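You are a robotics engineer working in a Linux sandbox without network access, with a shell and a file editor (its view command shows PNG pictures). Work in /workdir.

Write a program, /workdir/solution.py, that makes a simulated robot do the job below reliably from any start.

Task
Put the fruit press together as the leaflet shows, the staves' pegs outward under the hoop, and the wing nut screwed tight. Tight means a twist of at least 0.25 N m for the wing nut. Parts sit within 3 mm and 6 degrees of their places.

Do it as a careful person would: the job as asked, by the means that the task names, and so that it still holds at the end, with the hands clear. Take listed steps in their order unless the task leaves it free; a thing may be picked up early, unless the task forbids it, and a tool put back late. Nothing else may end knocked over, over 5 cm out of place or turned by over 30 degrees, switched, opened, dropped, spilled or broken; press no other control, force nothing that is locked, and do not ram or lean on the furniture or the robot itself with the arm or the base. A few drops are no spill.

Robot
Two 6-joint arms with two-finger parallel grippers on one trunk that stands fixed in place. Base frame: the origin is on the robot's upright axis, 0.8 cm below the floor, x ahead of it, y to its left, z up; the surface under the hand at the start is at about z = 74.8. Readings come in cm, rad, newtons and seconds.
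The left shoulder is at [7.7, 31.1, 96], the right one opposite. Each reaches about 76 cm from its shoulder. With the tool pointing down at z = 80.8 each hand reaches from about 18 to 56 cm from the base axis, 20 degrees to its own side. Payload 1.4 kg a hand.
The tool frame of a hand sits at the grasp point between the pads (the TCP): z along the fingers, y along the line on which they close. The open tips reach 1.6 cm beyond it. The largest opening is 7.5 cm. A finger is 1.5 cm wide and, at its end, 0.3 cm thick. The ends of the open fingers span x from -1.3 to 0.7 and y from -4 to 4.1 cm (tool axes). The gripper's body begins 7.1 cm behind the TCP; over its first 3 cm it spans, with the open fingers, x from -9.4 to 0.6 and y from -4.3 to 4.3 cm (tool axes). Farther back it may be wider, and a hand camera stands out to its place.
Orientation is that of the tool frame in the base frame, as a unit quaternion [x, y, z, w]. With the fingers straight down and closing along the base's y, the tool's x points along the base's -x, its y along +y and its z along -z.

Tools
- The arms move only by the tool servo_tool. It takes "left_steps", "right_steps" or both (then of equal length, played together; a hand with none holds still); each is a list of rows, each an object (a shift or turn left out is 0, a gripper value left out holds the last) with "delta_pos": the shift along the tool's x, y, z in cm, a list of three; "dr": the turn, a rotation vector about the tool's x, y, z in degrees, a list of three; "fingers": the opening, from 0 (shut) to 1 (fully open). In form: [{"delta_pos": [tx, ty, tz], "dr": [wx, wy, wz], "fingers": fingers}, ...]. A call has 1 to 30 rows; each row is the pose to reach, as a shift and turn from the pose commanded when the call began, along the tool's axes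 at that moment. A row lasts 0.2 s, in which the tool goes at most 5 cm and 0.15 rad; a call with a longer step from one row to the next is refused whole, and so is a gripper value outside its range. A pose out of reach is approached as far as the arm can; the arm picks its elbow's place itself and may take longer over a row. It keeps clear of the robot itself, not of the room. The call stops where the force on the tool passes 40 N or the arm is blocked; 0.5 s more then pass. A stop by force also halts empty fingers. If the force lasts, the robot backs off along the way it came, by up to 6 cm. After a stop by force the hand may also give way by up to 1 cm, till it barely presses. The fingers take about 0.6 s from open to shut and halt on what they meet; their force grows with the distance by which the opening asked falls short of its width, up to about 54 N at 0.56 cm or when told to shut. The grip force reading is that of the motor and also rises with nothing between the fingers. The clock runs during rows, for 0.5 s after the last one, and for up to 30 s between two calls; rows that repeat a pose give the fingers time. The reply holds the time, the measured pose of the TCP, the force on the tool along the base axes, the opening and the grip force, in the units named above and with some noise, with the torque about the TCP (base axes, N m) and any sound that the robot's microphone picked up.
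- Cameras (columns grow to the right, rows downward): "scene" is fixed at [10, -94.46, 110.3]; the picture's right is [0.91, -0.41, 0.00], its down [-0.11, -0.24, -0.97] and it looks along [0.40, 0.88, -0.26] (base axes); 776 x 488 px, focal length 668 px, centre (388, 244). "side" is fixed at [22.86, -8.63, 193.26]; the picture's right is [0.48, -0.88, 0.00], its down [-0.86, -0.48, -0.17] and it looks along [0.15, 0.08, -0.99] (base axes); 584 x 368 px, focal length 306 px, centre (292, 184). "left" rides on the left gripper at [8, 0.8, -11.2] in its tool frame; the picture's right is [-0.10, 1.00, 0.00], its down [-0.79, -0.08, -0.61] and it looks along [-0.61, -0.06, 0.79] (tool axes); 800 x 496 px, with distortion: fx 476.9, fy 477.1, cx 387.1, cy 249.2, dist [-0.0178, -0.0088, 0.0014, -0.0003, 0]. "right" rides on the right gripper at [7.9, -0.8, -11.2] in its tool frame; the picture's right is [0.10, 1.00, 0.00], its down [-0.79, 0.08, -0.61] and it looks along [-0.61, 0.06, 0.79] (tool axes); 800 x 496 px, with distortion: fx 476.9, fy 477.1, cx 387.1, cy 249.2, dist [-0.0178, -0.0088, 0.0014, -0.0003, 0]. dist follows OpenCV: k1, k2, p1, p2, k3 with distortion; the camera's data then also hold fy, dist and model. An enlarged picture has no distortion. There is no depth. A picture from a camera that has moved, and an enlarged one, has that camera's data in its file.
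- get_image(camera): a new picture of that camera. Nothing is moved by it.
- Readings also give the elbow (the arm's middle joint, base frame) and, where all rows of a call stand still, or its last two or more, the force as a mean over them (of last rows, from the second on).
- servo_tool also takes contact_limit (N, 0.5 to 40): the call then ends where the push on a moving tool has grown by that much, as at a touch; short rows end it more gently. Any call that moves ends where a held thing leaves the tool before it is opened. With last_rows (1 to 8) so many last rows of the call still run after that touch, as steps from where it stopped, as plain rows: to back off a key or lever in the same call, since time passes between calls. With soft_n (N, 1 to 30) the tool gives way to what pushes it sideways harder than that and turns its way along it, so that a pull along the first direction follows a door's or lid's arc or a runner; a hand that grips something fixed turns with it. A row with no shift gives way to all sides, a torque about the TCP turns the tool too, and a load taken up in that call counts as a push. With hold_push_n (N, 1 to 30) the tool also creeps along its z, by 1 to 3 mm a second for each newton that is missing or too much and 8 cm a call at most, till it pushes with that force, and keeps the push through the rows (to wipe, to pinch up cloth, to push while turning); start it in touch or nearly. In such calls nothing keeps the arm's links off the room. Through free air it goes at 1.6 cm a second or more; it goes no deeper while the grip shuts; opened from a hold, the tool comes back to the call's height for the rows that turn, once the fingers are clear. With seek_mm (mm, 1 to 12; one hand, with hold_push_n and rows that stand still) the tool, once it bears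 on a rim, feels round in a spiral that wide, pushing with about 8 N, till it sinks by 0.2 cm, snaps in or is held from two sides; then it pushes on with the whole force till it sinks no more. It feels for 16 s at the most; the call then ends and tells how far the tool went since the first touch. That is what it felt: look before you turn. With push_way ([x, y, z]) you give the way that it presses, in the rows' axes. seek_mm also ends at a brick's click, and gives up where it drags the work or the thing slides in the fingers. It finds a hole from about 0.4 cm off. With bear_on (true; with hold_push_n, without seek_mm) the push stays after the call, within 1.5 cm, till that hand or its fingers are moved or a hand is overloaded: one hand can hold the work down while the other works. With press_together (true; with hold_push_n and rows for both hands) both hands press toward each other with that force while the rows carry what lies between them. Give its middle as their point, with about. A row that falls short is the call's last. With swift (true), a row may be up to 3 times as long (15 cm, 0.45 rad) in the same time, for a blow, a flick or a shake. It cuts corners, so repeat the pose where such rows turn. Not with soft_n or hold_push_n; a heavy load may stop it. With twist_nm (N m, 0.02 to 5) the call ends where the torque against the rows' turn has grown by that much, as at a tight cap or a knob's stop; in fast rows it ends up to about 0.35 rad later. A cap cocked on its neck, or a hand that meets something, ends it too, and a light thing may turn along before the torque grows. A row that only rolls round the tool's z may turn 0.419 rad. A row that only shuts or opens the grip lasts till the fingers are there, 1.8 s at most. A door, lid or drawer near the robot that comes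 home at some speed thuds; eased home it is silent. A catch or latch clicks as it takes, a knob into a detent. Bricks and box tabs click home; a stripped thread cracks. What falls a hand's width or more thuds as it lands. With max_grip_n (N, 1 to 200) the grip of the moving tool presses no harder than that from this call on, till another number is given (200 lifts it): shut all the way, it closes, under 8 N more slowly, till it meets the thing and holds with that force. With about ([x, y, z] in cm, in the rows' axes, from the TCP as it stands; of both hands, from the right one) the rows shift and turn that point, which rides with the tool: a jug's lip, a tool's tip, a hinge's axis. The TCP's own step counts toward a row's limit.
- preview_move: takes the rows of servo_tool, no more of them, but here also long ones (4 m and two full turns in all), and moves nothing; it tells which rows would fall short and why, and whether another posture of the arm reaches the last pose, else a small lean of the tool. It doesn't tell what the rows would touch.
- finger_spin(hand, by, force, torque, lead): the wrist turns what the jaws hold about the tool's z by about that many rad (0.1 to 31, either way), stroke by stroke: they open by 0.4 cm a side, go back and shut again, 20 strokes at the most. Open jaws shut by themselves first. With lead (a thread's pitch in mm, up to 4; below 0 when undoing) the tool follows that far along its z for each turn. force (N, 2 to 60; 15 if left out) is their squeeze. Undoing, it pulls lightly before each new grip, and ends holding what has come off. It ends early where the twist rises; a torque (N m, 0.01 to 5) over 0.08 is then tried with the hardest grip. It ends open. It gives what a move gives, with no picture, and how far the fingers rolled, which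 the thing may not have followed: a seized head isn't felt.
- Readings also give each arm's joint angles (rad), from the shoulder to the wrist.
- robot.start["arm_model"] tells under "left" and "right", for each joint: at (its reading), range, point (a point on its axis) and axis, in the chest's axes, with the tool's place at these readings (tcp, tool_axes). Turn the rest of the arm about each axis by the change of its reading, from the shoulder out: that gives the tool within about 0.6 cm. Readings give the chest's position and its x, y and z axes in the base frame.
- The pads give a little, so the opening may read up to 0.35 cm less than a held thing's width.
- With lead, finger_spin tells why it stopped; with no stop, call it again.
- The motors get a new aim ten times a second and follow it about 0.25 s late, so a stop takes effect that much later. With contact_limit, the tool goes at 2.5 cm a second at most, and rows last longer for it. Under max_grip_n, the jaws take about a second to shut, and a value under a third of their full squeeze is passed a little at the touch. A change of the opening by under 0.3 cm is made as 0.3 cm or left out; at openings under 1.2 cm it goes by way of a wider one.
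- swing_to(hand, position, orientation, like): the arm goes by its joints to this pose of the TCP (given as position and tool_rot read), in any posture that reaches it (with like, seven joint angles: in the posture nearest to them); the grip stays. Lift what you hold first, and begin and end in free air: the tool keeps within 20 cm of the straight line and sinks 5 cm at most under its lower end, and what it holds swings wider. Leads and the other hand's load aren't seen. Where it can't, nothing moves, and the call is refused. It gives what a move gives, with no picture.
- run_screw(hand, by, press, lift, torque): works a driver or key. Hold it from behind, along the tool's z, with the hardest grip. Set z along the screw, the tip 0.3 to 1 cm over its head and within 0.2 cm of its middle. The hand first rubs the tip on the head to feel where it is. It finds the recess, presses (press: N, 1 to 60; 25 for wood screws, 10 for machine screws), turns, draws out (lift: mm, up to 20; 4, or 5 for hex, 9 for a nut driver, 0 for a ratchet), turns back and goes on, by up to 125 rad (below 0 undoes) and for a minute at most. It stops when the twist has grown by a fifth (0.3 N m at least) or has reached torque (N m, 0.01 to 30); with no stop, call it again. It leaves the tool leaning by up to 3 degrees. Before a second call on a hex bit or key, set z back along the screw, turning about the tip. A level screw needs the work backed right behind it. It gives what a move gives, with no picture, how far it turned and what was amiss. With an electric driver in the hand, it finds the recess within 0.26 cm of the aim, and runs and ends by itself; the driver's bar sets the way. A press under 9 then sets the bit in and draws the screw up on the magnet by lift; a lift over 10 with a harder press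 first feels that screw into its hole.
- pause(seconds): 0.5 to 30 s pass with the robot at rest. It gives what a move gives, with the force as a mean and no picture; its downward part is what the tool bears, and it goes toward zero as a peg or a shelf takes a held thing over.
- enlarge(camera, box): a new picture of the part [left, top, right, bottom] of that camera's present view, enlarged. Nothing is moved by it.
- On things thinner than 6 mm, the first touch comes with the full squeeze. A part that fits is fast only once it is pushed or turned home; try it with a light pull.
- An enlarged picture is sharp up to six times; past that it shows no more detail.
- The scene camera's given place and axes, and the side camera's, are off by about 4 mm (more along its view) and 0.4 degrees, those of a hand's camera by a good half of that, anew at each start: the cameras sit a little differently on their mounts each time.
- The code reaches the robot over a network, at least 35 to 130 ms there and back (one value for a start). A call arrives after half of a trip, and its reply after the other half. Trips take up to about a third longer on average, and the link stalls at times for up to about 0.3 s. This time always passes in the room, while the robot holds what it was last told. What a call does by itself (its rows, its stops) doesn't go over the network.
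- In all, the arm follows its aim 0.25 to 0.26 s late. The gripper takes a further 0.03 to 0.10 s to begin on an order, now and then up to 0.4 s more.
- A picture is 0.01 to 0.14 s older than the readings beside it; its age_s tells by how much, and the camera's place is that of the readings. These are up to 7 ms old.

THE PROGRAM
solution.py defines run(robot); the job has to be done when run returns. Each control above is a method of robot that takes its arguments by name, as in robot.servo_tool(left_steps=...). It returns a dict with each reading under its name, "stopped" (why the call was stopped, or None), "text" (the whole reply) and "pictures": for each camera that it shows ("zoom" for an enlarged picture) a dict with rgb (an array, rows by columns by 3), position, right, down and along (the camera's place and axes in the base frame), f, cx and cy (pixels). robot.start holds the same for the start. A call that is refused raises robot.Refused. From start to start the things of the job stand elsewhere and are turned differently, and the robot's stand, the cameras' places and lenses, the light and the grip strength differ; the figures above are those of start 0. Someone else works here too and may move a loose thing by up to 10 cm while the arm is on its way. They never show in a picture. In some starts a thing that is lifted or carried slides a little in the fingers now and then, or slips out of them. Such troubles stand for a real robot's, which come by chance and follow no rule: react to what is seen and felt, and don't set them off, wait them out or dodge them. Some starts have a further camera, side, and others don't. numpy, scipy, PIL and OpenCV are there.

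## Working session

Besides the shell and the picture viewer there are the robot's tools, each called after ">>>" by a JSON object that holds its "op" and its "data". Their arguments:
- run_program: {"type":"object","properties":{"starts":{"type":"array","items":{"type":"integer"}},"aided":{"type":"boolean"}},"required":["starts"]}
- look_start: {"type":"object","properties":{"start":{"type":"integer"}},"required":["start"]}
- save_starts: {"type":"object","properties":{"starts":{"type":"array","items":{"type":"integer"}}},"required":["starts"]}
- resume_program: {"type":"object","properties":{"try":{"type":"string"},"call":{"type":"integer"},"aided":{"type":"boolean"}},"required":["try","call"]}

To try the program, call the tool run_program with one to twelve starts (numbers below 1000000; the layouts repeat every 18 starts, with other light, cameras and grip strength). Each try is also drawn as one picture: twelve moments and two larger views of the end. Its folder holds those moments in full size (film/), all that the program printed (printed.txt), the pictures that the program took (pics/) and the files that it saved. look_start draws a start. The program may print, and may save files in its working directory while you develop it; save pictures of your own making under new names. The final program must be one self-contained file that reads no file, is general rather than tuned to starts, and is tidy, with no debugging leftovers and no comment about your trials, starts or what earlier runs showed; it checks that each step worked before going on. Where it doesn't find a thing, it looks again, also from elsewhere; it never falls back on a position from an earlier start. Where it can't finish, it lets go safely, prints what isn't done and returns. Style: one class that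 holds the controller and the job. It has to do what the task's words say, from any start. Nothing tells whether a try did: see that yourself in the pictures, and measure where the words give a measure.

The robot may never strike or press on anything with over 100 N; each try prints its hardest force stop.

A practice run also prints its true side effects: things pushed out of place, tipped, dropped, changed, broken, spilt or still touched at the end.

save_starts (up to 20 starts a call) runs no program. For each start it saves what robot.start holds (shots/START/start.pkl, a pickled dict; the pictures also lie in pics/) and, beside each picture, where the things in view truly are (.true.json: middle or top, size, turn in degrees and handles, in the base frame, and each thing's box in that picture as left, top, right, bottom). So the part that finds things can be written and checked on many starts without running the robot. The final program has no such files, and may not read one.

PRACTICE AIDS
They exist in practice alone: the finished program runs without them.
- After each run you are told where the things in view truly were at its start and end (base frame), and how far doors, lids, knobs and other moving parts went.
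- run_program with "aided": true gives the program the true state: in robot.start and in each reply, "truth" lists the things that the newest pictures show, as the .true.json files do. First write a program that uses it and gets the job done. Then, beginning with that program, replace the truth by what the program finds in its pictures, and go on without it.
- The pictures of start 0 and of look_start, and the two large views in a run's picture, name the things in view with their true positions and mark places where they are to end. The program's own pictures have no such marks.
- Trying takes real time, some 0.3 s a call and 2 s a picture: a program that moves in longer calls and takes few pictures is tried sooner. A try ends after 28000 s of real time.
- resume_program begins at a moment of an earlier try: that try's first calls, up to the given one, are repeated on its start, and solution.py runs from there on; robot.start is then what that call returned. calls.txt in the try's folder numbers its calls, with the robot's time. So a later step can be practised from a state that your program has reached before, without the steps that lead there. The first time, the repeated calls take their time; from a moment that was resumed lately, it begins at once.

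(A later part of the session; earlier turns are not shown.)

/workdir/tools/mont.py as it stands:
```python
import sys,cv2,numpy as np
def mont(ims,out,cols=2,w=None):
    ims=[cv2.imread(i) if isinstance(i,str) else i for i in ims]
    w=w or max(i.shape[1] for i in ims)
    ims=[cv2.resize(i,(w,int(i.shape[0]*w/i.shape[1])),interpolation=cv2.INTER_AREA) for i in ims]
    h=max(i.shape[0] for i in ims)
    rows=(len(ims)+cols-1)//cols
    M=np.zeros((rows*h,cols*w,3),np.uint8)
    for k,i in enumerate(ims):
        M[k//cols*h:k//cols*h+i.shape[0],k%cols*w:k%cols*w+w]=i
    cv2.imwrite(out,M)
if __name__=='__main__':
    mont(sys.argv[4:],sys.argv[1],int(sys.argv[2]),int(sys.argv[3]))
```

View /workdir/tmp/a.jpg

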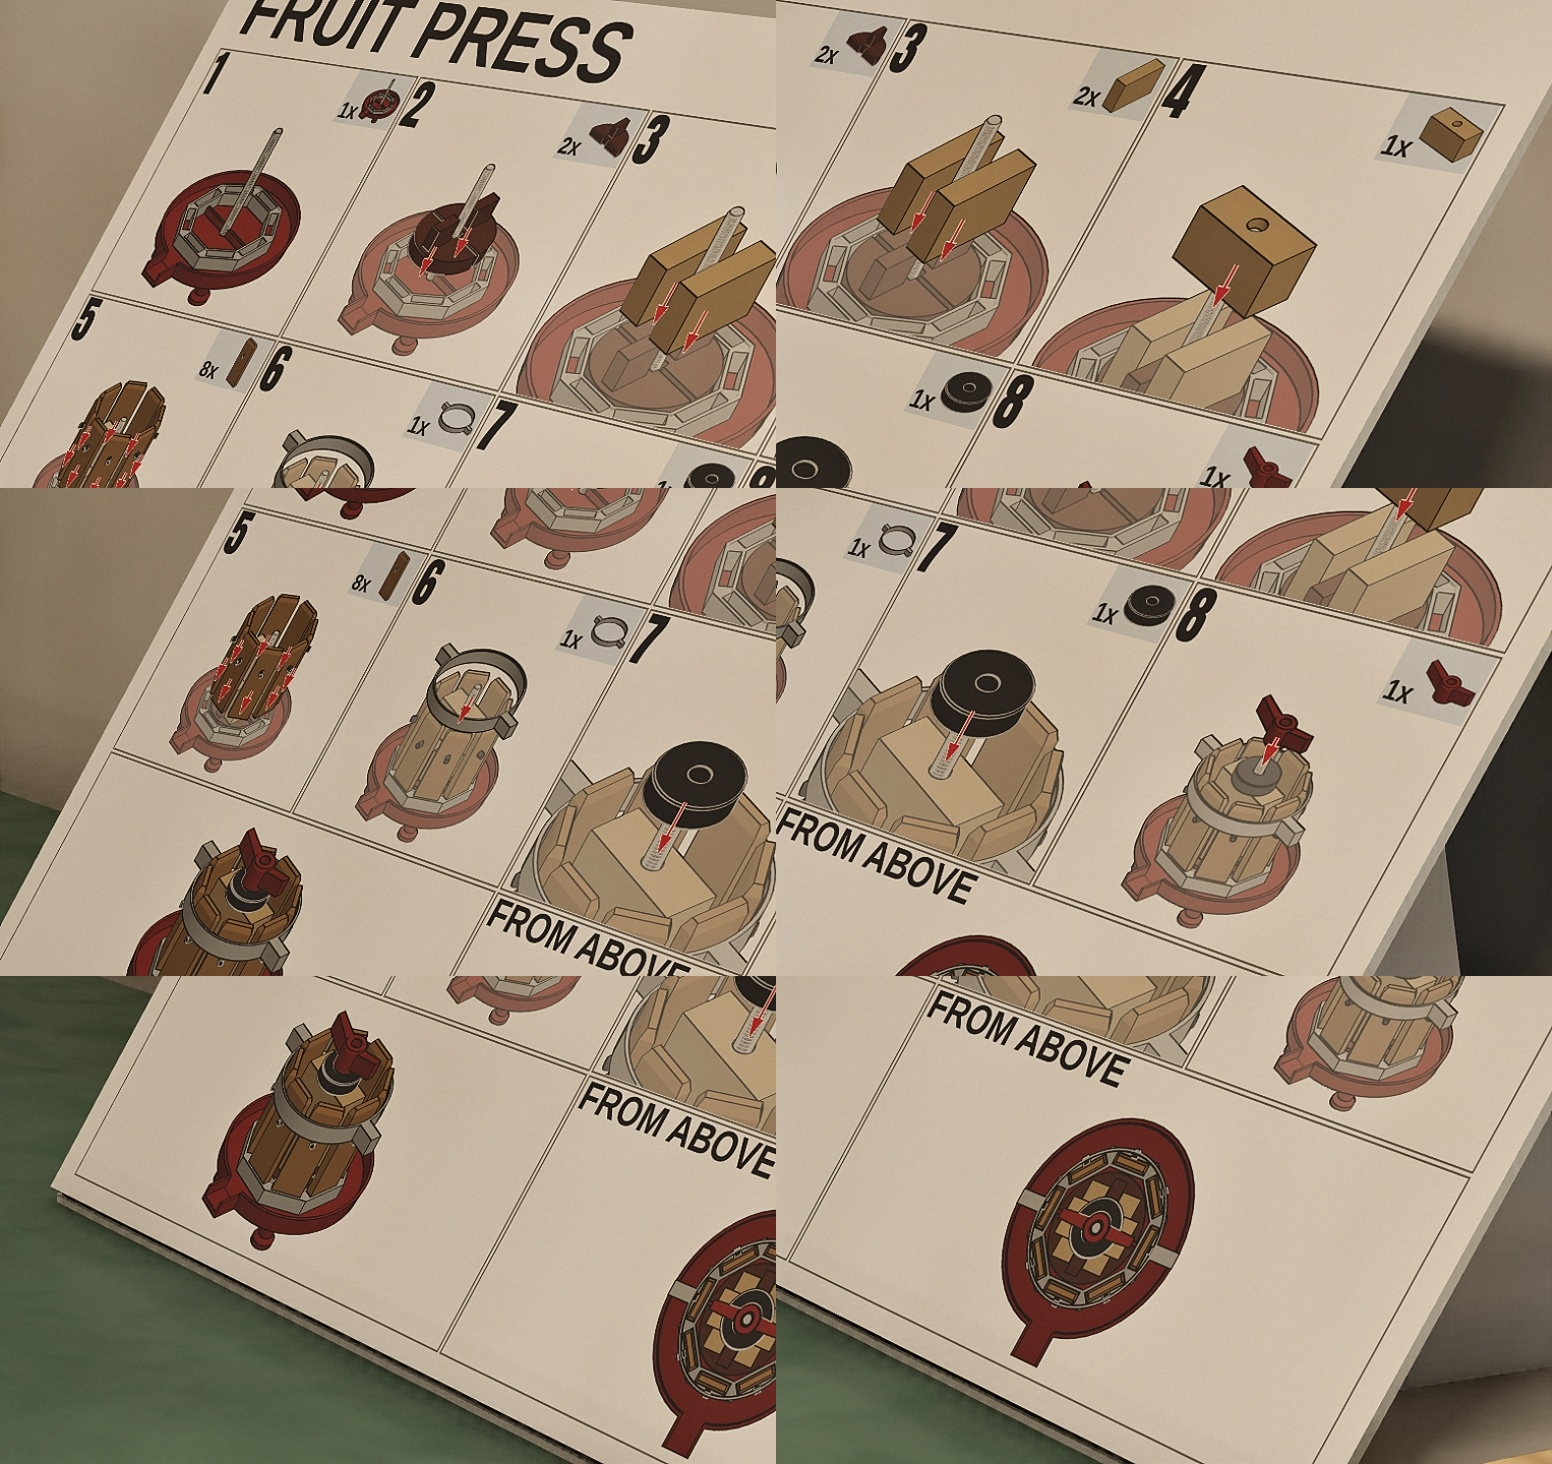

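View /workdir/tmp/b.jpg

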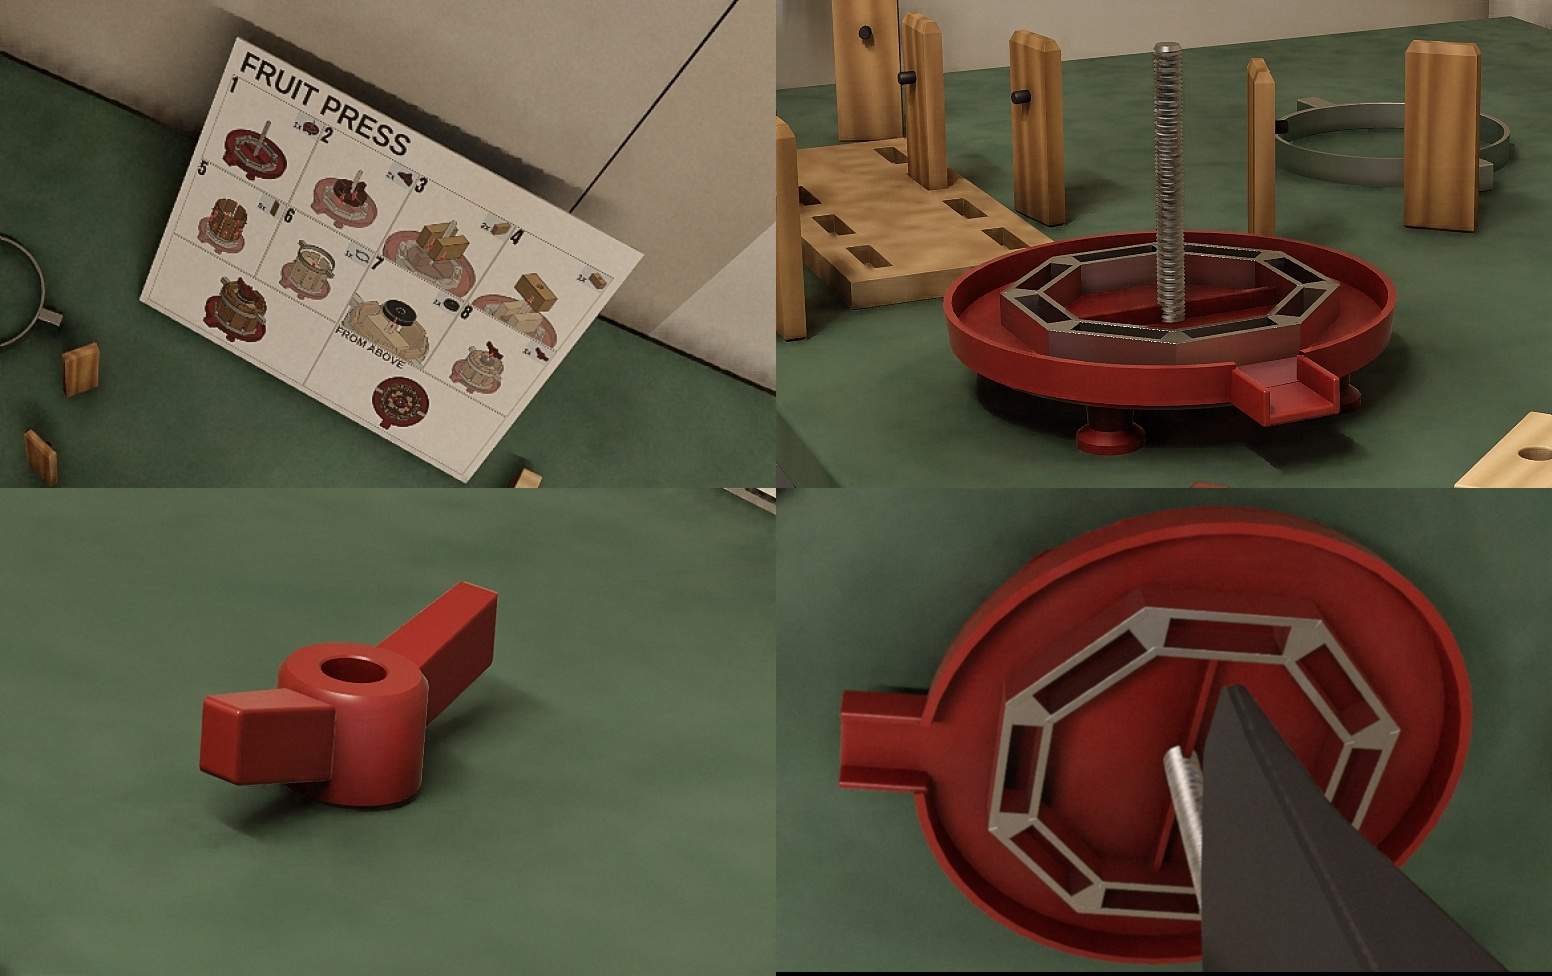

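```bash
cd /workdir; python3 tools/mont.py tmp/a.jpg 3 640 $(for i in 0 1 2 3 4 5 6 7 8; do echo shots/$i/pics/000_scene.png; done); python3 tools/mont.py tmp/b.jpg 3 640 $(for i in 9 10 11 12 13 14 15 16 17; do echo shots/$i/pics/000_scene.png; done); python3 tools/mont.py tmp/c.jpg 3 584 $(for i in 0 1 2 3 4 5 6 7 8 9 10 11; do echo shots/$i/pics/000_side.png; done)
python3 - <<'E'
import pickle,json,numpy as np
np.set_printoptions(precision=2,suppress=True)
for i in range(18):
    s=pickle.load(open(f'shots/{i}/start.pkl','rb'))
    print(i,s['left_position'],s['right_position'],s['chest position'])
    for k,v in s['pictures'].items():
        print('   ',k,v['rgb'].shape,v['position'],v['along'],v['f'],v.get('dist'))
E
```

```text
0 [26.93, 45.98, 98.3] [31.33, -11.82, 98.64] [-0.01, 0.02, 96.0]
    scene (488, 776, 3) [ 10.   -94.46 110.3 ] [ 0.4   0.88 -0.26] 667.9 None
    right (496, 800, 3) [ 23.13 -12.9  109.76] [ 0.62  0.07 -0.78] 476.9 [-0.02 -0.01  0.   -0.    0.  ]
    left (496, 800, 3) [ 19.2   46.54 109.64] [ 0.6  -0.05 -0.8 ] 476.9 [-0.02 -0.01  0.   -0.    0.  ]
    side (368, 584, 3) [ 22.86  -8.63 193.26] [ 0.15  0.08 -0.99] 306.5 None
1 [31.18, 12.11, 97.9] [25.51, -46.8, 97.48] [0.01, -0.01, 95.99]
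    scene (488, 776, 3) [  34.3  -107.57  117.32] [ 0.27  0.9  -0.35] 616.6 None
    right (496, 800, 3) [ 17.8  -47.53 108.93] [ 0.59  0.05 -0.81] 476.9 [-0.02 -0.01  0.   -0.    0.  ]
    left (496, 800, 3) [ 23.25  13.1  109.05] [ 0.62 -0.08 -0.78] 476.9 [-0.02 -0.01  0.   -0.    0.  ]
    side (368, 584, 3) [ 34.78  -5.43 193.43] [ 0.2  -0.02 -0.98] 505.5 None
2 [30.5, 12.86, 98.23] [30.74, -30.4, 97.89] [0.0, 0.01, 95.99]
    scene (488, 776, 3) [  -3.21 -103.24  118.3 ] [ 0.5   0.79 -0.35] 670.4 None
    right (496, 800, 3) [ 22.59 -31.18 109.04] [ 0.62  0.05 -0.78] 476.9 [-0.02 -0.01  0.   -0.    0.  ]
    left (496, 800, 3) [ 22.7   13.91 109.47] [ 0.61 -0.08 -0.79] 476.9 [-0.02 -0.01  0.   -0.    0.  ]
    side (368, 584, 3) [ 82.95  16.26 224.12] [-0.35 -0.16 -0.92] 482.6 None
3 [34.04, 20.64, 97.8] [27.92, -43.34, 97.59] [-0.0, 0.0, 96.0]
    scene (488, 776, 3) [ 82.46 -74.57 129.94] [-0.49  0.71 -0.5 ] 596.7 None
    right (496, 800, 3) [ 20.09 -44.15 109.01] [ 0.59  0.05 -0.8 ] 476.9 [-0.02 -0.01  0.   -0.    0.  ]
    left (496, 800, 3) [ 26.02  21.27 108.91] [ 0.62 -0.06 -0.78] 476.9 [-0.02 -0.01  0.   -0.    0.  ]
    side (368, 584, 3) [ 23.37  12.67 189.45] [ 0.17 -0.09 -0.98] 402.5 None
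4 [28.06, 42.43, 98.19] [30.71, -29.96, 98.02] [0.0, 0.01, 95.99]
    scene (488, 776, 3) [ 10.66 -99.43 121.98] [ 0.23  0.88 -0.41] 621.9 None
    right (496, 800, 3) [ 22.57 -31.01 109.17] [ 0.62  0.07 -0.78] 476.9 [-0.02 -0.01  0.   -0.    0.  ]
    left (496, 800, 3) [ 20.54  43.24 109.64] [ 0.59 -0.07 -0.81] 476.9 [-0.02 -0.01  0.   -0.    0.  ]
    side (368, 584, 3) [ -1.76  -8.11 186.43] [ 0.42  0.02 -0.91] 448.2 None
5 [28.36, 43.31, 97.72] [27.78, -18.37, 102.54] [-0.0, 0.01, 96.0]
    scene (488, 776, 3) [  29.76 -100.35  120.48] [ 0.12  0.9  -0.41] 563.4 None
    right (496, 800, 3) [ 19.69 -19.6  113.72] [ 0.61  0.09 -0.79] 476.9 [-0.02 -0.01  0.   -0.    0.  ]
    left (496, 800, 3) [ 20.7   43.7  109.09] [ 0.59 -0.04 -0.8 ] 476.9 [-0.02 -0.01  0.   -0.    0.  ]
    side (368, 584, 3) [  7.14 -20.88 221.85] [ 0.19  0.11 -0.98] 471.8 None
6 [26.15, 45.89, 96.75] [31.31, -12.97, 97.55] [-0.0, -0.01, 96.0]
    scene (488, 776, 3) [  0.51 -83.29 113.69] [ 0.5   0.81 -0.31] 656.4 None
    right (496, 800, 3) [ 22.94 -14.08 108.49] [ 0.64  0.08 -0.77] 476.9 [-0.02 -0.01  0.   -0.    0.  ]
    left (496, 800, 3) [ 18.58  46.64 108.19] [ 0.59 -0.06 -0.8 ] 476.9 [-0.02 -0.01  0.   -0.    0.  ]
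    side (368, 584, 3) [  5.91  -8.47 218.95] [ 0.22  0.08 -0.97] 505.5 None
7 [29.07, 41.24, 96.39] [27.99, -18.24, 102.4] [0.01, 0.01, 96.0]
    scene (488, 776, 3) [  1.64 -88.45 132.41] [ 0.36  0.77 -0.53] 553.8 None
    right (496, 800, 3) [ 19.93 -19.31 113.63] [ 0.61  0.07 -0.79] 476.9 [-0.02 -0.01  0.   -0.    0.  ]
    left (496, 800, 3) [ 21.6   41.69 107.9 ] [ 0.58 -0.04 -0.81] 476.9 [-0.02 -0.01  0.   -0.    0.  ]
    side (368, 584, 3) [ -8.16 -31.27 216.68] [ 0.31  0.17 -0.94] 471.1 None
8 [30.52, 13.25, 98.3] [31.28, -11.06, 98.31] [-0.01, 0.0, 96.0]
    scene (488, 776, 3) [ 15.91 -87.43 123.47] [ 0.3   0.86 -0.41] 664.6 None
    right (496, 800, 3) [ 23.22 -12.32 109.51] [ 0.61  0.09 -0.79] 476.9 [-0.02 -0.01  0.   -0.    0.  ]
    left (496, 800, 3) [ 22.62  14.25 109.51] [ 0.61 -0.08 -0.79] 476.9 [-0.02 -0.01  0.   -0.    0.  ]
    side (368, 584, 3) [ 18.27  34.62 188.4 ] [ 0.23 -0.22 -0.95] 323.0 None
9 [30.05, 14.19, 98.4] [24.85, -10.56, 102.32] [-0.01, -0.0, 95.99]
    scene (488, 776, 3) [  11.2  -102.2   112.33] [ 0.36  0.89 -0.28] 662.6 None
    right (496, 800, 3) [ 16.94 -11.75 113.65] [ 0.6   0.08 -0.8 ] 476.9 [-0.02 -0.01  0.   -0.    0.  ]
    left (496, 800, 3) [ 22.21  15.22 109.61] [ 0.61 -0.09 -0.79] 476.9 [-0.02 -0.01  0.   -0.    0.  ]
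    side (368, 584, 3) [ 76.99 -26.44 189.05] [-0.32  0.1  -0.94] 421.6 None
10 [27.85, 43.17, 97.03] [33.64, -20.87, 97.28] [0.0, -0.01, 96.0]
    scene (488, 776, 3) [ 10.98 -88.67 118.87] [ 0.28  0.88 -0.39] 589.0 None
    right (496, 800, 3) [ 25.44 -21.97 108.4 ] [ 0.62  0.08 -0.78] 476.9 [-0.02 -0.01  0.   -0.    0.  ]
    left (496, 800, 3) [ 20.38  43.69 108.54] [ 0.58 -0.05 -0.81] 476.9 [-0.02 -0.01  0.   -0.    0.  ]
    side (368, 584, 3) [-10.13 -18.95 215.44] [ 0.32  0.12 -0.94] 505.5 None
11 [27.25, 44.21, 100.6] [29.27, -16.15, 97.45] [0.0, -0.0, 96.01]
    scene (488, 776, 3) [  18.06 -132.09  129.08] [ 0.2   0.91 -0.35] 670.4 None
    right (496, 800, 3) [ 21.18 -17.31 108.63] [ 0.61  0.08 -0.79] 476.9 [-0.02 -0.01  0.   -0.    0.  ]
    left (496, 800, 3) [ 19.69  44.71 112.07] [ 0.59 -0.05 -0.81] 476.9 [-0.02 -0.01  0.   -0.    0.  ]
    side (368, 584, 3) [ 21.03 -16.63 191.1 ] [ 0.22  0.13 -0.97] 483.3 None
12 [27.38, 44.3, 97.55] [27.88, -18.13, 100.03] [-0.01, 0.02, 96.02]
    scene (488, 776, 3) [ -52.98 -139.64  160.85] [ 0.56  0.71 -0.42] 670.4 None
    right (496, 800, 3) [ 19.88 -19.3  111.26] [ 0.61  0.08 -0.79] 476.9 [-0.02 -0.01  0.   -0.    0.  ]
    left (496, 800, 3) [ 19.84  44.82 108.98] [ 0.59 -0.05 -0.81] 476.9 [-0.02 -0.01  0.   -0.    0.  ]
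    side (368, 584, 3) [ 20.94 -13.65 192.75] [ 0.14  0.07 -0.99] 358.3 None
13 [33.57, 21.27, 98.66] [31.52, -10.86, 98.7] [0.02, 0.02, 95.99]
    scene (488, 776, 3) [ 30.89 -83.62 129.66] [ 0.22  0.86 -0.46] 621.7 None
    right (496, 800, 3) [ 23.38 -12.02 109.83] [ 0.62  0.08 -0.78] 476.9 [-0.02 -0.01  0.   -0.    0.  ]
    left (496, 800, 3) [ 25.57  21.97 109.79] [ 0.62 -0.06 -0.78] 476.9 [-0.02 -0.01  0.   -0.    0.  ]
    side (368, 584, 3) [ 79.64  13.46 224.54] [-0.2  -0.07 -0.98] 505.5 None
14 [27.95, 28.2, 99.82] [29.67, -39.96, 96.7] [0.02, 0.01, 96.01]
    scene (488, 776, 3) [ 92.41 -74.34 126.21] [-0.54  0.71 -0.46] 569.0 None
    right (496, 800, 3) [ 22.  -40.6 108.2] [ 0.58  0.04 -0.81] 476.9 [-0.02 -0.01  0.   -0.    0.  ]
    left (496, 800, 3) [ 20.    28.94 111.  ] [ 0.62 -0.06 -0.79] 476.9 [-0.02 -0.01  0.   -0.    0.  ]
    side (368, 584, 3) [ -2.63  32.32 216.12] [ 0.27 -0.17 -0.95] 505.5 None
15 [25.86, 47.07, 98.43] [26.34, -45.64, 98.51] [-0.01, -0.02, 95.99]
    scene (488, 776, 3) [ 69.99 -89.63 122.54] [-0.35  0.83 -0.44] 542.8 None
    right (496, 800, 3) [ 18.69 -46.37 110.02] [ 0.59  0.05 -0.81] 476.9 [-0.02 -0.01  0.   -0.    0.  ]
    left (496, 800, 3) [ 18.21  47.55 109.8 ] [ 0.6  -0.04 -0.8 ] 476.9 [-0.02 -0.01  0.   -0.    0.  ]
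    side (368, 584, 3) [  6.88 -16.   187.44] [ 0.33  0.18 -0.92] 473.2 None
16 [31.84, 10.75, 97.64] [28.83, -16.58, 102.8] [0.01, 0.01, 95.98]
    scene (488, 776, 3) [  -6.63 -155.36  160.24] [ 0.27  0.86 -0.44] 670.4 None
    right (496, 800, 3) [ 20.89 -17.79 114.08] [ 0.6   0.08 -0.79] 476.9 [-0.02 -0.01  0.   -0.    0.  ]
    left (496, 800, 3) [ 23.83  11.66 108.79] [ 0.62 -0.07 -0.78] 476.9 [-0.02 -0.01  0.   -0.    0.  ]
    side (368, 584, 3) [  4.58 -38.28 214.48] [ 0.23  0.26 -0.94] 439.8 None
17 [20.2, 51.96, 96.73] [30.1, -39.13, 96.89] [-0.01, 0.0, 95.99]
    scene (488, 776, 3) [ 52.08 -89.18 120.98] [-0.07  0.92 -0.39] 605.9 None
    right (496, 800, 3) [ 22.41 -39.9  108.38] [ 0.59  0.05 -0.81] 476.9 [-0.02 -0.01  0.   -0.    0.  ]
    left (496, 800, 3) [ 12.54  52.5  108.1 ] [ 0.6  -0.05 -0.8 ] 476.9 [-0.02 -0.01  0.   -0.    0.  ]
    side (368, 584, 3) [ 26.59 -16.59 192.75] [ 0.17  0.23 -0.96] 337.3 None
```

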